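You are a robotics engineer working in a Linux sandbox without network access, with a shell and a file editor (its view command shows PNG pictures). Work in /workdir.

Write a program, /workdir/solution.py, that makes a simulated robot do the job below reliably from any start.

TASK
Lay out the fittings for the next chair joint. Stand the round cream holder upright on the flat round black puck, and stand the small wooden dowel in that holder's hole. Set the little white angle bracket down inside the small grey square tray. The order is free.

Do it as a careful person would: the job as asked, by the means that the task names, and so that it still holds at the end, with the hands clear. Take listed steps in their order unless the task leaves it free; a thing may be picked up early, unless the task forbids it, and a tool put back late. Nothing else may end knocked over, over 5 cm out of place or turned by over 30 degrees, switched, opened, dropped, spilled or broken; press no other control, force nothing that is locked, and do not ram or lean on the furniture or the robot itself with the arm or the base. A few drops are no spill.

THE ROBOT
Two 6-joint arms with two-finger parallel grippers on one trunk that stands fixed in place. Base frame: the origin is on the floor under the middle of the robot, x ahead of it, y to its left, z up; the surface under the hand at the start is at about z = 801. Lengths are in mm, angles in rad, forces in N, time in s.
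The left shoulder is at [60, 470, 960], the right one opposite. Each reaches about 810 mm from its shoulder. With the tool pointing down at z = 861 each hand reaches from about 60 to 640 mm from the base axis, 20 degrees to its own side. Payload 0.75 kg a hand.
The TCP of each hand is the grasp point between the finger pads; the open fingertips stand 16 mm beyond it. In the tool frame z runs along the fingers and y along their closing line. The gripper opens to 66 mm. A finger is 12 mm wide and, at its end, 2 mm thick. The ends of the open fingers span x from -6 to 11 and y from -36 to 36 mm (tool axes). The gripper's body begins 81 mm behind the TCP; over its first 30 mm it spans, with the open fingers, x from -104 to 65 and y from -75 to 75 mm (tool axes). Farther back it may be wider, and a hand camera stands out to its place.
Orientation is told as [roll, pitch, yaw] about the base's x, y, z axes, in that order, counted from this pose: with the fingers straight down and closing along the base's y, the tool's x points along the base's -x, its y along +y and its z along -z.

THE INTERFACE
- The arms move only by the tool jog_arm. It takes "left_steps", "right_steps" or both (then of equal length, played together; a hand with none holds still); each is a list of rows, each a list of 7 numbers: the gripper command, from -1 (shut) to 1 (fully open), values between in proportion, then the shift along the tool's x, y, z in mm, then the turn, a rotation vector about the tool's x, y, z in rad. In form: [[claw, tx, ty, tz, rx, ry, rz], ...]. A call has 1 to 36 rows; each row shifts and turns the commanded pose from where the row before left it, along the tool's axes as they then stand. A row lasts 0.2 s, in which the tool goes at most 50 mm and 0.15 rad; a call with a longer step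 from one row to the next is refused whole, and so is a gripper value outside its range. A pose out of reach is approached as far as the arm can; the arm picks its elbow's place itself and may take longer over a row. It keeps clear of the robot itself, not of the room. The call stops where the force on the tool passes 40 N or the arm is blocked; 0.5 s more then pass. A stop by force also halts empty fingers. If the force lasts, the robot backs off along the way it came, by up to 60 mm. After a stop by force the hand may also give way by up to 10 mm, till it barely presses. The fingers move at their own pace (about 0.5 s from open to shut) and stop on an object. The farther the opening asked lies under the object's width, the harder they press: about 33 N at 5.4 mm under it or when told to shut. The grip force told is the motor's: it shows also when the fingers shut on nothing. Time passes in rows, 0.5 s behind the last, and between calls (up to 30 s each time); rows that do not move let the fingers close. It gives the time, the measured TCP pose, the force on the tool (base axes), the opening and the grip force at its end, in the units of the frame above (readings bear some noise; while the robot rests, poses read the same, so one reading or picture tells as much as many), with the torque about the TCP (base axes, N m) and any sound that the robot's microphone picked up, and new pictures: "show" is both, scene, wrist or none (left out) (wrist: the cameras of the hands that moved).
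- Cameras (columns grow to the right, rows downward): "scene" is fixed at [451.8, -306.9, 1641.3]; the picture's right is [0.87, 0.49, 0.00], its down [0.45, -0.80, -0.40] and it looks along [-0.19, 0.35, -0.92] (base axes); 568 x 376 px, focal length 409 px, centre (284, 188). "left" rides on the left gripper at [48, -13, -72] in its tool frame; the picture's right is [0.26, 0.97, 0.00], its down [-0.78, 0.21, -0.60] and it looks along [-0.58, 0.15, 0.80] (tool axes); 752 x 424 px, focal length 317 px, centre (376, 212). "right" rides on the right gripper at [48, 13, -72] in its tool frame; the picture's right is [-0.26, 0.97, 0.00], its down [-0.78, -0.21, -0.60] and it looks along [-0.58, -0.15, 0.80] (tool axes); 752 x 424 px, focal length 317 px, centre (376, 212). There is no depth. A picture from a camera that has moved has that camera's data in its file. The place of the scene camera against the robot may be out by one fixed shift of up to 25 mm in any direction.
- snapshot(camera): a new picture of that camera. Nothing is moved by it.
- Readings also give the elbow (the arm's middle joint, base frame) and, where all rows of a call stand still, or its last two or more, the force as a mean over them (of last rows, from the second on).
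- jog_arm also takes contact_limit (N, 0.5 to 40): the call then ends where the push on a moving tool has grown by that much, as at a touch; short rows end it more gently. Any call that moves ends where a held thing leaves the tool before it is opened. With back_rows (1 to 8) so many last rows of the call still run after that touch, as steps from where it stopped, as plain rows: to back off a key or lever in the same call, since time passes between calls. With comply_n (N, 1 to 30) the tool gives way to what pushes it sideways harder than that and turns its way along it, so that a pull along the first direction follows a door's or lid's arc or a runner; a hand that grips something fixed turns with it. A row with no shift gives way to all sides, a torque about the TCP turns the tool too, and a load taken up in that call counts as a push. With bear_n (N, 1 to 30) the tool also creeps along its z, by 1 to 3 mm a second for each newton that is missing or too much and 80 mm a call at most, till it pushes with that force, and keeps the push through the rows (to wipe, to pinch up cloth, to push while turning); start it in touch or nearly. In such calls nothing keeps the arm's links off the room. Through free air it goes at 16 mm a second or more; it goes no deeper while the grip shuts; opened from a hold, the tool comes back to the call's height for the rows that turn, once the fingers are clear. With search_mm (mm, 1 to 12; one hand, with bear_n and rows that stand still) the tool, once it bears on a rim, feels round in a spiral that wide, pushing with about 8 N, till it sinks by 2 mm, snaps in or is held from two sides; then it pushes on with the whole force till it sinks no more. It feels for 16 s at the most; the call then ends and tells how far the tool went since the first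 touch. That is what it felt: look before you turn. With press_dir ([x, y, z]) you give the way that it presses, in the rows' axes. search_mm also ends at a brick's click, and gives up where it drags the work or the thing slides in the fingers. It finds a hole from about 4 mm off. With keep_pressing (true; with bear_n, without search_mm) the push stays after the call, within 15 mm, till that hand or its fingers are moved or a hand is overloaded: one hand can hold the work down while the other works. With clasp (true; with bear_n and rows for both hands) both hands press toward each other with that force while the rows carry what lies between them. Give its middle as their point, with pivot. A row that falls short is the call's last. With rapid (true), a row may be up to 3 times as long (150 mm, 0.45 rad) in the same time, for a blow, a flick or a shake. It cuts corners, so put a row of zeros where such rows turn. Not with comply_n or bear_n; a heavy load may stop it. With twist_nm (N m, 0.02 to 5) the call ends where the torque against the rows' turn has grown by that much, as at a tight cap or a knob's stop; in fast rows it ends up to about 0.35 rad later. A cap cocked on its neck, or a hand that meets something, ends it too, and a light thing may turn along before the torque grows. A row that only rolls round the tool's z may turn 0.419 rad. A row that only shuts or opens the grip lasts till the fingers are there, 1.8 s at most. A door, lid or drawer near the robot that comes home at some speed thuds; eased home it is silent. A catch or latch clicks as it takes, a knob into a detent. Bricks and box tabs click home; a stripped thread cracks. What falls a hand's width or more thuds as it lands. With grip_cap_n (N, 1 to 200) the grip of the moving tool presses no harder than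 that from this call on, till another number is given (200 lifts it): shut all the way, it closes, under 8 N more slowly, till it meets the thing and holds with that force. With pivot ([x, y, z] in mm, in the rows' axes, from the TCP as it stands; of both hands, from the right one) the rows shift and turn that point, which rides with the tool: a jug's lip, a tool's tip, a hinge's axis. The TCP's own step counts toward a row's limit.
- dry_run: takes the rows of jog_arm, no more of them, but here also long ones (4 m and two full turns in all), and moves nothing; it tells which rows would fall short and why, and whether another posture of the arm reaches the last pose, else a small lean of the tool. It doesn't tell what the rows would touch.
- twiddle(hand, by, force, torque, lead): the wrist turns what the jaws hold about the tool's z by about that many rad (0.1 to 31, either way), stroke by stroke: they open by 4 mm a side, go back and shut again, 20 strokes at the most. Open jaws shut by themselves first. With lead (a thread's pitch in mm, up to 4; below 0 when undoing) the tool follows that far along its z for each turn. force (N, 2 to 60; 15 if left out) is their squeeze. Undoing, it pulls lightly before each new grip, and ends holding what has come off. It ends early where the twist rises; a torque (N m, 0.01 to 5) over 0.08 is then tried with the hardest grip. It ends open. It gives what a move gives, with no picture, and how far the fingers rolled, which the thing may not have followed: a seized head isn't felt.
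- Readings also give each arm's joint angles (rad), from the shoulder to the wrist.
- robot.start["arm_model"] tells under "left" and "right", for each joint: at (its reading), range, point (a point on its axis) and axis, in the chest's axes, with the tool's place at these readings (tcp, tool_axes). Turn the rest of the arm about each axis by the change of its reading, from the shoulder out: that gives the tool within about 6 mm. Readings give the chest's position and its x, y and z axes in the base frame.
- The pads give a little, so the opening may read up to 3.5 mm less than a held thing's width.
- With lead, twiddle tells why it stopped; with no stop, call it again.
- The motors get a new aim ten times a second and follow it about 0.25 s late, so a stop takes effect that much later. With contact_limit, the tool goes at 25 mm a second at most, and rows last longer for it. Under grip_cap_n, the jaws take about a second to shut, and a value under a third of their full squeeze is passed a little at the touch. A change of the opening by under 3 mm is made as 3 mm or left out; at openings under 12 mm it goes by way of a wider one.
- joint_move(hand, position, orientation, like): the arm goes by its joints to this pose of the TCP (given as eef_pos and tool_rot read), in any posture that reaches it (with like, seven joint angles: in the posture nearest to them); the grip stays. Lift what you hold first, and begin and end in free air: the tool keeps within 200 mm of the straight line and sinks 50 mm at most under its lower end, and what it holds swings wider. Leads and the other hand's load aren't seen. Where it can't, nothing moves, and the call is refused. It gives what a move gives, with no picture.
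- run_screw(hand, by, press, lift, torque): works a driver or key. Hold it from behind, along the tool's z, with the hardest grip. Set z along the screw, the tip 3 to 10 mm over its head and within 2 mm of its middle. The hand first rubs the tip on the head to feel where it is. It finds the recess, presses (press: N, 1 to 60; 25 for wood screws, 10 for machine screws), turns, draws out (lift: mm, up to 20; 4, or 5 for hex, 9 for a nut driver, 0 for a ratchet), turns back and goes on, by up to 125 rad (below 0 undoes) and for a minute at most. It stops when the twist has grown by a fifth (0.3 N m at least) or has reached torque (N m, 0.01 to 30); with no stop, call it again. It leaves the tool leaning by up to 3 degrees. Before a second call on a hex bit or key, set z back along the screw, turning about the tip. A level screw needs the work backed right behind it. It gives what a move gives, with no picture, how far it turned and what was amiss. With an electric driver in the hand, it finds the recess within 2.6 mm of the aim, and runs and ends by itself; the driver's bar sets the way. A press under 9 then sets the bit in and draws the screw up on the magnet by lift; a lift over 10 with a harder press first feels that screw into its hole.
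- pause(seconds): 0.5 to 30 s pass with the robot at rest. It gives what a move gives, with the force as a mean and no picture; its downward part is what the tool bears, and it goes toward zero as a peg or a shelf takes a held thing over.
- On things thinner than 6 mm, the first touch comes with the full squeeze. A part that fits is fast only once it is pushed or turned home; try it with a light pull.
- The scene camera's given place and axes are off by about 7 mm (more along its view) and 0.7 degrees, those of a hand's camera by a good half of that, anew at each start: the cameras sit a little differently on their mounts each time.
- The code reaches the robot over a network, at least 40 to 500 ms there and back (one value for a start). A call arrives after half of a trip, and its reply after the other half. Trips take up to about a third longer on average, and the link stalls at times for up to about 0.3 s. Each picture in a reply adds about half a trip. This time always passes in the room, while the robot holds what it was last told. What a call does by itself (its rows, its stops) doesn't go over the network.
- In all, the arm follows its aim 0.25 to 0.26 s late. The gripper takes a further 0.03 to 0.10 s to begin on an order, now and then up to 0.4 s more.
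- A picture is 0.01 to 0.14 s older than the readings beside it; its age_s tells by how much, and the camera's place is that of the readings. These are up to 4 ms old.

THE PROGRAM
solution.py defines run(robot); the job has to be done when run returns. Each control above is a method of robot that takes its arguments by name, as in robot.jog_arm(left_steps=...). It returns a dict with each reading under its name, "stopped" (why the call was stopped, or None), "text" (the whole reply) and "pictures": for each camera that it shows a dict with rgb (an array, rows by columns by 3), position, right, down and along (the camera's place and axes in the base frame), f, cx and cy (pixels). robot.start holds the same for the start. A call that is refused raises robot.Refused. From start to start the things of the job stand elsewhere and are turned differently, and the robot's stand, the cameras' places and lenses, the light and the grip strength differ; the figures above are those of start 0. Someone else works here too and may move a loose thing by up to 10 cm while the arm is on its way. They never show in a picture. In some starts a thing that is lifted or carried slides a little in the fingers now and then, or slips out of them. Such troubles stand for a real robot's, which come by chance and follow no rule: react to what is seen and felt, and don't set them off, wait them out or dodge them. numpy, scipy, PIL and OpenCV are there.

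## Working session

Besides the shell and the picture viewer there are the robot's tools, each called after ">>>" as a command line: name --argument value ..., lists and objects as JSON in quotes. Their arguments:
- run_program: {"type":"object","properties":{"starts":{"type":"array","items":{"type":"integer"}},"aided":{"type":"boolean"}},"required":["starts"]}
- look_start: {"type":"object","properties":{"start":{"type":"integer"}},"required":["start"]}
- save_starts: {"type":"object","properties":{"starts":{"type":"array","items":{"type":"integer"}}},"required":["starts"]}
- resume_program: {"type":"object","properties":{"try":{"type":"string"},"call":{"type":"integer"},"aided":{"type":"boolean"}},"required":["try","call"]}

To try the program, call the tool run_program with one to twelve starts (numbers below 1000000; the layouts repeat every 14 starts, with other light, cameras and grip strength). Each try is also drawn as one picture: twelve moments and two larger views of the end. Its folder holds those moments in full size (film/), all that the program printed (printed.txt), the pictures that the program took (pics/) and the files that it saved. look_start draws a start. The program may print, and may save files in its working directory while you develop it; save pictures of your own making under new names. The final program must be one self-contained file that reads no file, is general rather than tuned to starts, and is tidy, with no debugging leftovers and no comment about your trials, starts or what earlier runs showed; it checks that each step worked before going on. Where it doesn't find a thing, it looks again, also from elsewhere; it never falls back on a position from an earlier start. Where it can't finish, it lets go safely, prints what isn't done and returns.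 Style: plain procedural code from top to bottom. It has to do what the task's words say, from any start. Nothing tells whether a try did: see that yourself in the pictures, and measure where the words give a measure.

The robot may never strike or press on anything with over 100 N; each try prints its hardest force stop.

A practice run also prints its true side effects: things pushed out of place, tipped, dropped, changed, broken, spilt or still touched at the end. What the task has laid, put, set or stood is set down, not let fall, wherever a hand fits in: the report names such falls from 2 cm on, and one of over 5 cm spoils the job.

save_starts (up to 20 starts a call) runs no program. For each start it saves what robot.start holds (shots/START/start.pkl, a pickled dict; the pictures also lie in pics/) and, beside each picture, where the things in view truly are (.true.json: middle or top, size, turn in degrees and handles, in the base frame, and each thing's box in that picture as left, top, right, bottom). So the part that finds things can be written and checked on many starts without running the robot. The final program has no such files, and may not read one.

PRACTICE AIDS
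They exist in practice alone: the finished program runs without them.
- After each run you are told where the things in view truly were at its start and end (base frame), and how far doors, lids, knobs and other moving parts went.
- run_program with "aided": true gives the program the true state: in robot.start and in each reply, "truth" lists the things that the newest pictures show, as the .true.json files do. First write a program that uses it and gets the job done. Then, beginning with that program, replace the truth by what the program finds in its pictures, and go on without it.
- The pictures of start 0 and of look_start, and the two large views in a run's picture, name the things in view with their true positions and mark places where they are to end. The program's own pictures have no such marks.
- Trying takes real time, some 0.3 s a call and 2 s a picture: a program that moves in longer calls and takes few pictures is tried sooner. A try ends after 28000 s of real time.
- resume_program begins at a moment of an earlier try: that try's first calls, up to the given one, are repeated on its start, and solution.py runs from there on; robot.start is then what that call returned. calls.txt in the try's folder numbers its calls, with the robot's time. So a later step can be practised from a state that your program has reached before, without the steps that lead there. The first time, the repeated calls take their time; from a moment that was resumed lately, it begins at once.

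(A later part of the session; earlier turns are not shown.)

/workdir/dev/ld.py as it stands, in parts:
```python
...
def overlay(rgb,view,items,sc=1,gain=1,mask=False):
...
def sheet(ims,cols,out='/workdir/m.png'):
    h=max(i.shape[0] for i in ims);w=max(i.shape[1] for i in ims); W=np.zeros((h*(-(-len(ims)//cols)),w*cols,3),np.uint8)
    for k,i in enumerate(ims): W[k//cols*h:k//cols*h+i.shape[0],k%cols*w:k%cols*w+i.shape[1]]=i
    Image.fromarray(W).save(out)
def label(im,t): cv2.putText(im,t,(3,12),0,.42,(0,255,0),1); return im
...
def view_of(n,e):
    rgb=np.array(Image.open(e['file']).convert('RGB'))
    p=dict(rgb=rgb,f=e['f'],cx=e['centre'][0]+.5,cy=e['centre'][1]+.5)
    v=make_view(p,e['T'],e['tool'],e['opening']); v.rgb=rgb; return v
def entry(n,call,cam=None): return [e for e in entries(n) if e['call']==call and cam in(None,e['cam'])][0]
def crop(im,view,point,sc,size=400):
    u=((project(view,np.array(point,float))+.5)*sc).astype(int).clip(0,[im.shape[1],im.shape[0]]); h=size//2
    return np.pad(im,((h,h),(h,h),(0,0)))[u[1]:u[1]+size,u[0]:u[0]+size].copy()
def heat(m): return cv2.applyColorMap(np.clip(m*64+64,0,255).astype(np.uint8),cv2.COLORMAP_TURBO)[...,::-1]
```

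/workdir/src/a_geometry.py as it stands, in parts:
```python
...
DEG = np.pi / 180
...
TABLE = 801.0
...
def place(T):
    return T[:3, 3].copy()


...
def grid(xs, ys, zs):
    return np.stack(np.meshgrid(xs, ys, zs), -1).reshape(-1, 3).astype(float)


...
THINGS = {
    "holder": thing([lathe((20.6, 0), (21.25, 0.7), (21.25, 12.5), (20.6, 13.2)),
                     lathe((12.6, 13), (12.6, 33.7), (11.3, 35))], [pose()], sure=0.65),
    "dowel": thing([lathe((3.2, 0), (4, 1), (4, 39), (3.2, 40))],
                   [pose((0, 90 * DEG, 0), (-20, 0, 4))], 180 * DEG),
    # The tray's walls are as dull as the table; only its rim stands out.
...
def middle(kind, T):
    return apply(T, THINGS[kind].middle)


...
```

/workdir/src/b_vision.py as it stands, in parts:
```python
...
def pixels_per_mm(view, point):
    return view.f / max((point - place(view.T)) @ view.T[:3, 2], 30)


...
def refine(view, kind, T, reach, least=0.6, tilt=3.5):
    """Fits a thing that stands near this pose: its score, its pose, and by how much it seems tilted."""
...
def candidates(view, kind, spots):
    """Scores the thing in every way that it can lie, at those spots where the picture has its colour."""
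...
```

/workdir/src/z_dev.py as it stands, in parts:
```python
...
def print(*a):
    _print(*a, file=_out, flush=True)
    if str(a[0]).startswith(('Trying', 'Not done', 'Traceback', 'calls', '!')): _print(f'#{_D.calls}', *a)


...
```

View /workdir/m.png

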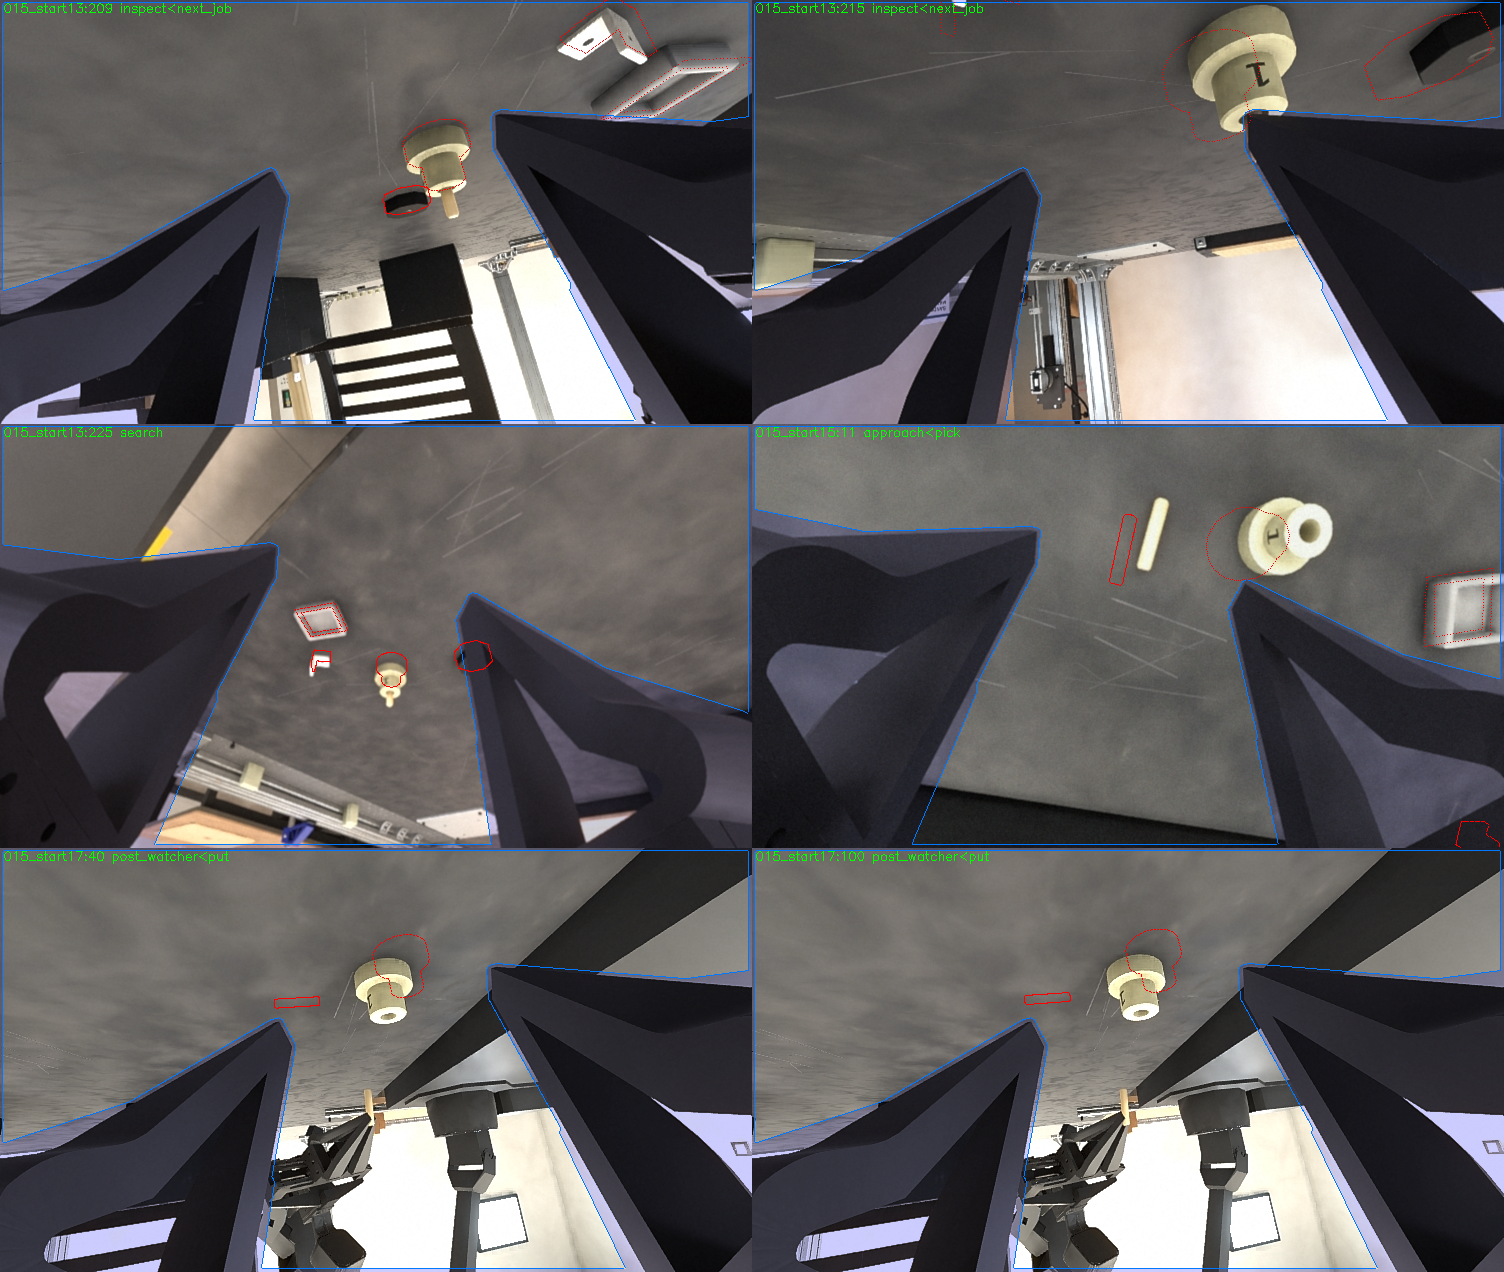

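```bash
cd /workdir/dev; cat > d12.py <<'E'
from ld import *
ims=[]
for spec in sys.argv[1:]:
    run,call,k=spec.split(':'); e=entry(run,int(call)); v=view_of(run,e); near=middle(k,e['at'][k])
    spots=grid(np.arange(near[0]-50,near[0]+50,2),np.arange(near[1]-50,near[1]+50,2),TABLE+np.arange(-24,41,8))
    C=candidates(v,k,spots); print(spec,'true',e['truth'].get(k,{}).get('centre'),place(v.T)); best=None
    for s,T,w in C[:4]:
        g=refine(v,k,T,3); print('  cand %.2f'%s,middle(k,T),'-> %.2f'%g.score,middle(k,g.T),g.tilt/DEG)
        if best is None or g.score>best.score: best=g
    T=best.T if best else e['at'][k]; c=middle(k,T); sc=np.clip(5/pixels_per_mm(v,c),1,5)
    ims.append(label(crop(overlay(v.rgb,v,[(THINGS[k].parts,T,(255,0,0))],sc=sc,gain=1.0),v,c,sc,380),spec))
    ims.append(crop(overlay(heat(v.maps[k]),v,[(THINGS[k].parts,T,(255,255,255))],sc=sc,gain=1.0),v,c,sc,380))
sheet(ims,4)
E
python3 d12.py 015_start13:209:holder 015_start17:40:holder 015_start15:11:dowel 015_start15:19:holder 015_start13:245:holder 015_start10:253:bracket
```

```text
015_start13:209:holder true [495.0, -26.0, 819.0] [ 494.46 -233.99  899.73]
  cand 0.78 [497.93 -23.1  818.5 ] -> 0.55 [497.78 -22.02 817.41] [ 0.28  0.06 -0.  ]
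  cand 0.58 [495.93 -55.1  834.5 ] -> 0.67 [496.96 -37.61 824.85] [ 0.57 -0.94 -0.  ]
  cand 0.57 [497.93   0.9  818.5 ] -> 0.38 [498.63  -0.48 819.69] [-4.59 -3.16 -0.  ]
  cand 0.49 [501.93  -9.1  810.5 ] -> 0.35 [498.21 -12.08 813.25] [2.4  0.25 0.  ]
015_start17:40:holder true [309.0, 88.0, 819.0] [ 379.34 -119.51  934.74]
  cand 0.78 [314.58  94.69 826.5 ] -> 0.63 [312.66  97.85 826.4 ] [-0.01 -0.02 -0.  ]
  cand 0.71 [312.58 100.69 826.5 ] -> 0.61 [312.06 100.73 824.93] [ 0.4  -0.44 -0.  ]
  cand 0.55 [294.58 134.69 802.5 ] -> 0.44 [297.26 137.49 800.81] [-1.46  3.68  0.  ]
  cand 0.38 [330.58  46.69 858.5 ] -> 0.21 [330.58  46.69 858.5 ] [0. 0. 0.]
015_start15:11:dowel true [380.0, 150.0, 805.0] [341.51 173.36 995.22]
  cand 0.82 [384.61 143.62 813.  ] -> 0.78 [384.51 143.09 809.91] [ 0.18  1.35 -0.  ]
  cand 0.48 [384.61 145.62 813.  ] -> 0.29 [384.61 145.62 813.  ] [0. 0. 0.]
  cand 0.43 [400.61 141.62 805.  ] -> 0.57 [390.36 141.9  803.85] [ 0.05  0.67 -0.  ]
  cand 0.41 [396.61 135.62 781.  ] -> 0.20 [396.61 135.62 781.  ] [0. 0. 0.]
015_start15:19:holder true [400.0, 77.0, 819.0] [434.46 247.59 912.55]
  cand 0.81 [392.29  79.05 802.5 ] -> 0.53 [390.91  74.62 800.37] [ 4.35 -2.29 -0.  ]
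  cand 0.56 [398.29 105.05 826.5 ] -> 0.68 [395.46  92.28 814.92] [1.35 1.01 0.  ]
  cand 0.52 [386.29  43.05 794.5 ] -> 0.38 [387.52  46.   795.76] [ 2.75 -0.93 -0.  ]
  cand 0.51 [400.29 107.05 826.5 ] -> 0.66 [395.07  93.02 815.18] [1.62 0.2  0.  ]
015_start13:245:holder true [495.0, -26.0, 819.0] [ 492.03 -230.32  898.87]
  cand 0.81 [497.25 -23.42 818.5 ] -> 0.51 [497.43 -21.42 816.7 ] [-2.33  0.17  0.  ]
  cand 0.58 [495.25 -53.42 834.5 ] -> 0.69 [496.74 -37.16 824.91] [ 0.98 -1.15  0.  ]
  cand 0.56 [499.25  16.58 810.5 ] -> 0.39 [501.39  20.16 809.56] [-5.83 -3.65 -0.  ]
  cand 0.56 [501.25  16.58 810.5 ] -> 0.39 [501.99  20.25 809.4 ] [-6.29 -3.03 -0.  ]
015_start10:253:bracket true [390.0, -258.0, 817.0] [ 400.96 -331.83  984.72]
  cand 0.90 [ 390.5  -257.21  804.  ] -> 0.71 [ 391.13 -259.01  804.88] [-1.   -0.92 -0.  ]
  cand 0.86 [ 390.5  -251.21  788.  ] -> 0.53 [ 390.39 -253.24  789.64] [ 4.06 -0.61  0.  ]
  cand 0.85 [ 390.5  -251.21  788.  ] -> 0.57 [ 388.51 -251.89  785.  ] [ 3.16 -1.59  0.  ]
  cand 0.83 [ 402.5  -275.21  811.  ] -> 0.73 [ 402.75 -277.1   813.5 ] [-1.74  3.59 -0.  ]
```

View /workdir/m.png

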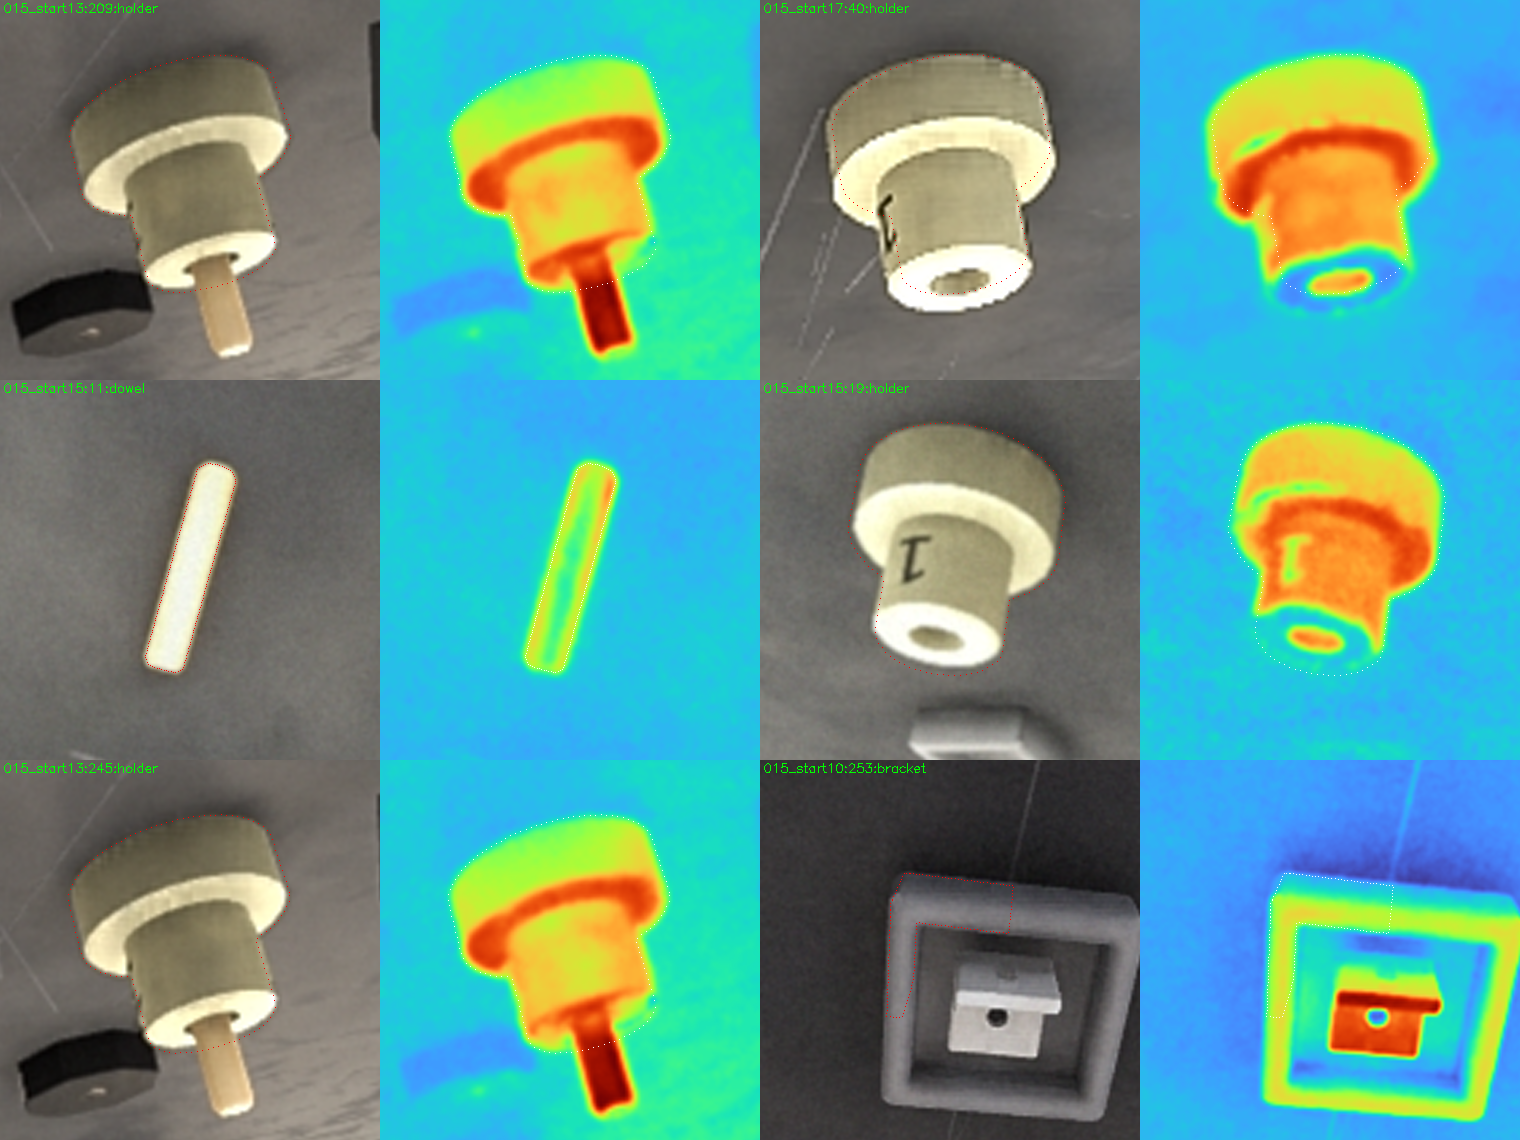

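```bash
cd /workdir; cat build.sh; wc -l src/*.py; cat src/a_geometry.py src/b_vision.py
```

```text
#!/bin/sh
cd /workdir
if [ "$1" = final ]; then cat src/[a-y]_*.py > solution.py; else cat src/[a-z]_*.py > solution.py; fi
python3 -c "import ast;ast.parse(open('solution.py').read())"; wc -l solution.py
  162 src/a_geometry.py
  241 src/b_vision.py
  183 src/c_motion.py
  179 src/d_plan.py
  341 src/e_work.py
  150 src/z_dev.py
 1256 total
"""Stands the dowel in the holder and the holder on the puck, and sets the bracket in the tray.

Things are found by fitting their outlines to the pictures. The scene camera gives rough places,
a hand's camera guides that hand onto a thing, and the other hand watches while it is set down.
Poses are 4 x 4 matrices in the base frame; lengths are in mm and angles in rad.
"""
from functools import cache
from itertools import product
from types import SimpleNamespace

import cv2
import numpy as np
from numpy.linalg import inv, norm
from scipy.spatial import cKDTree
from scipy.spatial.transform import Rotation

DEG = np.pi / 180
UP = np.array([0.0, 0.0, 1.0])
FLAT = np.array([1.0, 1.0, 0.0])
TABLE = 801.0
BENCH = np.array([[190.0, -430.0], [790.0, 430.0]])
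SIDE = {"left": 1, "right": -1}
OTHER = {"left": "right", "right": "left"}
OPEN = 66.0


class Trouble(Exception):
    """A step did not work; the program lets go and takes a fresh look."""


# ---------------------------------------------------------------- poses and shapes

def pose(turn=(0, 0, 0), shift=(0, 0, 0)):
    T = np.eye(4)
    T[:3, :3] = cv2.Rodrigues(np.array(turn, float))[0]
    T[:3, 3] = shift
    return T


def about_z(angle):
    return pose((0, 0, angle))


def about_y(angle):
    return pose((0, angle, 0))


def place(T):
    return T[:3, 3].copy()


def turn_of(T):
    return Rotation.from_matrix(T[:3, :3]).as_rotvec()


def heading(vector):
    return np.arctan2(vector[1], vector[0])


def apply(T, points):
    return np.asarray(points, float) @ T[:3, :3].T + T[:3, 3]


def shifted(T, shift):
    T = T.copy()
    T[:3, 3] += shift
    return T


def turned(T, turn, pivot):
    return shifted(pose(turn) @ shifted(T, -pivot), pivot)


def between(A, B, share):
    step = inv(A) @ B
    return A @ pose(share * turn_of(step), share * place(step))


def leaning(yaw, lean):
    """The tool's orientation with its fingers leaning from straight down toward that heading."""
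    return about_z(yaw) @ about_y(np.pi - lean)


def grid(xs, ys, zs):
    return np.stack(np.meshgrid(xs, ys, zs), -1).reshape(-1, 3).astype(float)


def lathe(*rings, sides=36):
    angles = np.arange(sides) * 2 * np.pi / sides
    return np.array([[r * np.cos(a), r * np.sin(a), z] for r, z in rings for a in angles])


def frame(x, y, *section):
    """Four rods with this cross-section (outward, up) along the sides of a rectangle."""
    corners = [[(sx * (x + out), sy * (y + out), z) for out, z in section]
               for sx, sy in ((1, -1), (1, 1), (-1, 1), (-1, -1))]
    return [np.array(corners[i] + corners[(i + 1) % 4]) for i in range(4)]


def thing(parts, rests, period=0.0, rough=0.2, sure=0.8):
    """A thing's convex parts, the ways it can lie on the table, the turn after which it looks the
    same (0 if round), how far its real outline may stray, and the score from which it counts as seen."""
    points = np.vstack(parts)
    return SimpleNamespace(parts=parts, points=points, rests=rests, period=period, rough=rough, sure=sure,
                           middle=(points.min(0) + points.max(0)) / 2)


THINGS = {
    "holder": thing([lathe((20.6, 0), (21.25, 0.7), (21.25, 12.5), (20.6, 13.2)),
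                     lathe((12.6, 13), (12.6, 33.7), (11.3, 35))], [pose()], sure=0.65),
    "dowel": thing([lathe((3.2, 0), (4, 1), (4, 39), (3.2, 40))],
                   [pose((0, 90 * DEG, 0), (-20, 0, 4))], 180 * DEG),
    # The tray's walls are as dull as the table; only its rim stands out.
    "tray": thing(frame(20, 22, (-2.8, 14), (-2.1, 15.1), (0, 16), (2.1, 15.1), (2.8, 14)),
                  [pose()], 180 * DEG, rough=0.4, sure=0.7),
    "bracket": thing([grid((-11, 11), (-10, 10), (0, 3)), grid((-11, -8), (-10, 10), (0, 22))],
                     [pose(), pose((90 * DEG, 0, 0), (0, 11, 10)),
                      pose((0, 135 * DEG, 0), (0, 0, 17.7)) @ pose(shift=(11, 0, 0))], 360 * DEG),
    "puck": thing([lathe((24, 0), (24, 14), sides=8)], [pose()], 45 * DEG, rough=0.4, sure=0.7),
}

# For each thing to be moved: what it goes onto; the heights, over that base's foot, of its seat and of the rim
# that it has to pass; how far under the seat to aim, how far over it to let go at most, and how well to centre it;
# whether the other hand has to watch, and whether thing and base are so alike in colour that they blend.
JOBS = {
    "dowel": SimpleNamespace(base="holder", seat=17.0, rim=35.0, sink=0.0, spare=3.5, play=0.7, watched=True,
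                             alike=True, words="the dowel does not stand in the holder"),
    "holder": SimpleNamespace(base="puck", seat=14.0, rim=14.0, sink=6.0, spare=4.5, play=1.5, watched=True,
                              alike=False, words="the holder does not stand on the puck"),
    "bracket": SimpleNamespace(base="tray", seat=5.0, rim=16.0, sink=8.0, spare=6.0, play=1.5, watched=False,
                               alike=False, words="the bracket is not in the tray"),
}


def middle(kind, T):
    return apply(T, THINGS[kind].middle)


def both_fingers(part, opening):
    part = part + (0, opening / 2, 0)
    return [part, part * (1, -1, 1)]


def finger_tips(opening):
    tip, root = grid((-1.3, 8.7), (0, 1.8), [15]), grid((-15.7, 17.3), (3.9, 18.6), [-26])
    return both_fingers(np.vstack([tip, root]), opening)


def fingers(opening):
    roller = apply(pose((-90 * DEG, 0, 0), (16, 0, -50)), lathe((12, 3), (12, 27.5), sides=12))
    knuckle = np.vstack([roller, grid((-15.7, 17.3), (3, 18.6), [-26]), grid([-25], (3, 30), [-65])])
    return finger_tips(opening) + both_fingers(knuckle, opening)


@cache
def hand_points(opening):
    """Points spread over the fingers, and over the gripper's body and its camera."""
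    tip, root = grid((-3, 9), (0, 2), [16]), grid((-18, 26), (2, 22), [-36])
    wedge = np.vstack([tip + share * (root - tip) for share in np.linspace(0, 1, 5)] + [root - (0, 0, 22)])
    body = grid(np.linspace(-104, 65, 10), np.linspace(-75, 75, 9), (-81, -111))
    camera = grid((30, 52, 70), (-32, 0, 32), (-64, -95))
    return np.vstack(both_fingers(wedge, opening)), np.vstack([body, camera])


# ---------------------------------------------------------------- seeing

def camera_pose(picture):
    T = pose(shift=picture["position"])
    u, _, v = np.linalg.svd(np.array([picture["right"], picture["down"], picture["along"]], float).T)
    T[:3, :3] = u @ v
    return T


def project(view, points):
    ahead = (points - view.T[:3, 3]) @ view.T[:3, :3]
    return view.f * ahead[..., :2] / np.maximum(ahead[..., 2:], 1) + view.centre


def pixels_per_mm(view, point):
    return view.f / max((point - place(view.T)) @ view.T[:3, 2], 30)


def sample(image, pixels):
    flat = pixels.reshape(-1, 2).astype(np.float32)
    padded = np.resize(flat, (len(flat) // 1000 + 1, 1000, 2))
    return cv2.remap(image, padded, None, cv2.INTER_LINEAR).ravel()[:len(flat)].reshape(pixels.shape[:-1])


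def on_bench(points, margin=0):
    return ((points[:, :2] > BENCH[0] - margin) & (points[:, :2] < BENCH[1] + margin)).all(1)


def altered(view, **changes):
    return SimpleNamespace(**{**vars(view), **changes})


def covered(view, parts, T, margin=3):
    """A copy of the view in which whatever lies behind these parts is left out."""
    free = view.free.copy()
    for part in parts:
        hull = cv2.convexHull(np.clip(project(view, apply(T, part)), -1e4, 1e4).round().astype(np.int32))
        cv2.fillConvexPoly(free, hull, 0)
        cv2.polylines(free, [hull], True, 0, 2 * margin)
    return altered(view, free=free)


def make_view(picture, T, tool=None, opening=0):
    """A picture with its camera and, for each thing, a map that is 0 on the table and 1 or more on it."""
    rgb = cv2.GaussianBlur(picture["rgb"].astype(np.float32), (0, 0), 0.8)
    view = SimpleNamespace(T=T, f=picture["f"], centre=np.array([picture["cx"], picture["cy"]]) - 0.5,
                           free=np.pad(np.ones(np.subtract(rgb.shape[:2], 6), np.float32), 3),
                           floor=-np.inf, close=tool is not None)
    if view.close:
        view = covered(view, fingers(opening), tool)
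    rows, columns = np.nonzero(view.free[::8, ::8])
    rays = np.c_[(8 * np.c_[columns, rows] - view.centre) / view.f, np.ones(len(rows))] @ T[:3, :3].T
    table = on_bench(place(T) + rays * (T[2, 3] - TABLE) / np.maximum(-rays[:, 2:], 1e-3))
    ground = np.median(rgb[8 * rows, 8 * columns][table if table.sum() > 50 else slice(None)], 0)
    red, green, blue = np.moveaxis(rgb - ground, 2, 0)
    light = (red + green + blue) / ground.sum()
    unit = 4 + 0.16 * ground.mean()
    yellow = ((red + green) / 2 - blue) / unit
    grey = light - np.maximum(yellow - 0.8, 0) * 1.5
    view.maps = {"holder": yellow, "dowel": (red - blue) / (1.8 * unit) + 0.3 * light,
                 "bracket": grey / 0.9, "tray": grey / 0.45, "puck": -light / 0.17, "fingers": -light / 0.2}
    return view


def outline(view, parts, T, count):
    """About so many points on the silhouette of the parts, and its outward normals in the picture."""
    hulls = []
    for part in parts:
        points = apply(T, part)
        pixels = project(view, points)
        order = cv2.convexHull(pixels.astype(np.float32), returnPoints=False)[:, 0]
        sides = pixels[np.roll(order, -1)] - pixels[order]
        lengths = norm(sides, axis=1) + 1e-9
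        hulls.append((points[order], pixels[order], sides[:, ::-1] * (1, -1) / lengths[:, None], lengths))
    step = sum(hull[3].sum() for hull in hulls) / count
    found = []
    for corners, _, normals, lengths in hulls:
        ends = np.cumsum(lengths)
        marks = np.arange(step / 2, ends[-1], step)
        side = np.searchsorted(ends, marks)
        rest = ((ends[side] - marks) / lengths[side])[:, None]
        points = rest * corners[side] + (1 - rest) * corners[(side + 1) % len(corners)]
        beyond = project(view, points) + normals[side] * 0.3 * step
        outer = np.all([(beyond @ n.T - (p * n).sum(1)).max(1) > 0 for _, p, n, _ in hulls], 0)
        outer &= points[:, 2] > view.floor
        found.append((points[outer], normals[side][outer]))
    return map(np.vstack, zip(*found))


def match(view, kind, parts, T, shifts, blur, least=0.6, pull=0.0):
    """The best score (up to 1) that the outline gets at one of these shifts, and that shift.

    The score is the mean contrast across the outline, of which the share `least` has to be in sight.
    """
    points, normals = outline(view, parts, T, 60)
    across = normals * max(1.3, blur * pixels_per_mm(view, place(T)))
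    pixels = project(view, points + shifts[:, None])
    contrast = sample(view.maps[kind], pixels - across) - sample(view.maps[kind], pixels + across)
    seen = sample(view.free, pixels - across) * sample(view.free, pixels + across)
    scores = (np.tanh(1.5 * contrast) * seen).sum(1) / np.maximum(seen.sum(1), least * len(points) + 1)
    best = np.argmax(scores - pull * norm(shifts, axis=1))
    return scores[best], shifts[best]


def snap(view, kind, parts, T, reach, least):
    """The shift, within reach, that lays the outline on the picture: first coarsely, then finely."""
    shift = np.zeros(3)
    for span, step in ((reach, 1.5), (1.5, 0.5)):
        across = np.arange(-(span // step), span // step + 1) * step
        shifts = grid(across, across, 1.5 * across) @ view.T[:3, :3].T
        score, more = match(view, kind, parts, shifted(T, shift), shifts, 1.3 * step, least, pull=0.004)
        shift += more
    return score, shift


def edge_misfit(view, kind, parts, T, span):
    """Outline points, how far the picture's edge lies from each, how that changes with a shift, and weights."""
    points, normals = outline(view, parts, T, 160)
    pixels = project(view, points)
    scale = pixels_per_mm(view, place(T))
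    span = max(1.5, span * scale)
    offsets = np.arange(-span - 1, span + 1.01, 0.5)
    line = pixels[:, None] + offsets[:, None] * normals[:, None]
    profile = sample(view.maps[kind], line)
    fall, offsets = profile[:, :-2] - profile[:, 2:], offsets[1:-1]
    peak = 1 + np.argmax((fall * np.exp(-0.5 * (offsets / span) ** 2))[:, 1:-1], 1)
    before, top, after = (fall[np.arange(len(peak)), peak + k] for k in (-1, 0, 1))
    misfit = offsets[peak] + np.clip((after - before) / np.maximum(2 * top - before - after, 1e-6), -2, 2) / 4
    weight = np.clip(top / 0.25, 0, 1) ** 2 * sample(view.free, line).min(1)
    slope = np.stack([((project(view, points + e) - pixels) * normals).sum(1) for e in np.eye(3) * 0.1], 1)
    return points, misfit / scale, slope * 10 / scale, weight


def unknown(T, pivot, shift, turn, axes=None):
    """A pose to be fitted, with how far it may well be off (mm, degrees) along and about the given axes."""
    axes = np.kron(np.eye(2), np.eye(3) if axes is None else axes[:3, :3])
    spread = np.r_[np.broadcast_to(shift, 3), np.broadcast_to(turn, 3) * DEG]
    return SimpleNamespace(T=T, start=T, pivot=pivot, change=np.zeros(6),
                           stiffness=axes @ np.diag(spread ** -2.0) @ axes.T)


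def sighting(view, kind, body, reach, least=0.6, camera=None, parts=None):
    """A thing's outline in one view; body and camera are the unknown poses that it depends on."""
    return SimpleNamespace(view=view, kind=kind, body=body, reach=reach, least=least, camera=camera, score=0.0,
                           parts=parts or THINGS[kind].parts, rough=0.2 if parts else THINGS[kind].rough)


def fit(sightings, unknowns):
    """Moves the unknown poses until the outlines lie on the edges in the pictures, and scores each sighting."""
    size = 6 * len(unknowns)
    slot = {id(u): slice(6 * i, 6 * i + 6) for i, u in enumerate(unknowns)}
    for stage, span in enumerate((2.0, 2.0, 1.5, 1.5, 1.5, 1.0, 1.0, 1.0, 0.7, 0.7)):
        normal, pull = np.zeros((size, size)), np.zeros(size)
        for u in unknowns:
            normal[slot[id(u)], slot[id(u)]] = u.stiffness
            pull[slot[id(u)]] = -u.stiffness @ u.change
        for s in sightings:
            shift = np.zeros(3)
            if stage == 0:
                s.score, shift = snap(s.view, s.kind, s.parts, s.body.T, s.reach, s.least)
            if s.score < 0.35:
                continue
            points, misfit, slope, weight = edge_misfit(s.view, s.kind, s.parts, shifted(s.body.T, shift),
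                                                        span + s.rough)
            pixel = 1 / pixels_per_mm(s.view, place(s.body.T))
            noise = np.hypot(s.rough, 0.5 * pixel)
            weight = weight / (1 + (misfit / (noise + 0.3 * span)) ** 2) / (2 * noise) ** 2
            rows = np.zeros((len(points), size))
            for u, sign in ((s.body, 1), (s.camera, -1)):
                if u:
                    rows[:, slot[id(u)]] = sign * np.c_[slope, np.cross(points - u.pivot, slope)]
            # Glare and blur make a whole outline look a little fatter or thinner; that tells nothing.
            weights = np.diag(weight) - np.outer(weight, weight) / (weight.sum() + pixel ** -2)
            normal += rows.T @ weights @ rows
            pull += rows.T @ weights @ (misfit + slope @ shift)
        step = np.linalg.solve(normal, pull)
        for u in unknowns:
            u.change += step[slot[id(u)]]
            u.T = shifted(turned(u.start, u.change[3:], u.pivot), u.change[:3])
        for s in sightings:
            if s.camera:
                s.view.T = s.camera.T
    for s in sightings:
        s.score = match(s.view, s.kind, s.parts, s.body.T, np.zeros((1, 3)), 0.7 + s.rough, s.least)[0]


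def refine(view, kind, T, reach, least=0.6, tilt=3.5):
    """Fits a thing that stands near this pose: its score, its pose, and by how much it seems tilted."""
    loose = 1 if view.close else 0.01
    body = unknown(T, middle(kind, T), (6, 6, 6 * loose), (tilt * loose, tilt * loose, 12))
    seen = sighting(view, kind, body, reach, least)
    fit([seen], [body])
    return SimpleNamespace(score=seen.score, T=body.T, tilt=body.change[3:] * FLAT)


def candidates(view, kind, spots):
    """Scores the thing in every way that it can lie, at those spots where the picture has its colour."""
    item = THINGS[kind]
    width = 2 * int(5 * min(pixels_per_mm(view, spots.mean(0)), 3)) + 1
    colour = cv2.dilate(cv2.blur(view.maps[kind], (3, 3)) * view.free, np.ones((width, width)))
    spots = spots[sample(colour, project(view, spots + apply(item.rests[0], item.parts[0].mean(0)))) > 0.7]
    cells, cell_of = np.unique(spots[:, :2] // 50, axis=0, return_inverse=True)
    found = []
    for cell, (way, rest) in product(range(len(cells)), enumerate(item.rests)):
        near = np.random.default_rng(0).permutation(spots[cell_of.ravel() == cell])[:1500]
        best = 0
        for yaw in np.arange(0, max(item.period - 0.01, 0.01), 15 * DEG):
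            T = shifted(about_z(yaw) @ rest, near.mean(0))
            score, shift = match(view, kind, item.parts, T, near - near.mean(0), 2.2)
            found.append((score - 0.03 * bool(way), shifted(T, shift), way))
            best = max(best, score)
            if best < 0.25 and yaw > 50 * DEG:
                break
    return sorted(found, key=lambda entry: -entry[0])


def find(view, kind, near=None, reach=50, allowance=0.0):
    """The thing as this view shows it near a place, or anywhere on the bench; None if it isn't there."""
    low, high = BENCH + [[-30], [30]] if near is None else (near[:2] - reach, near[:2] + reach)
    heights = TABLE + (np.arange(-24, 41, 8) if view.close else np.zeros(1))
    spots = grid(np.arange(low[0], high[0], 2), np.arange(low[1], high[1], 2), heights)
    best, least = None, THINGS[kind].sure - allowance
    for score, T, way in candidates(view, kind, spots)[:10]:
        if score > 0.4:
            found = refine(view, kind, T, 3)
            found.way, found.score = way, found.score - 0.03 * bool(way) - 0.2 * norm(found.tilt)
            if found.score > least:
                best, least = found, found.score
    return best


def find_mount(picture, tool, opening):
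    """Where a hand's camera really sits on the tool, judged from how it sees the fingertips."""
    mount = inv(tool) @ camera_pose(picture)
    view = make_view(picture, camera_pose(picture), tool, opening)
    view = altered(view, T=mount, free=np.ones_like(view.free), floor=-15)
    tips = unknown(pose(), np.zeros(3), 5, 0.3)
    fit([sighting(view, "fingers", tips, 10.5, parts=finger_tips(opening))], [tips])
    return inv(tips.T) @ mount
```

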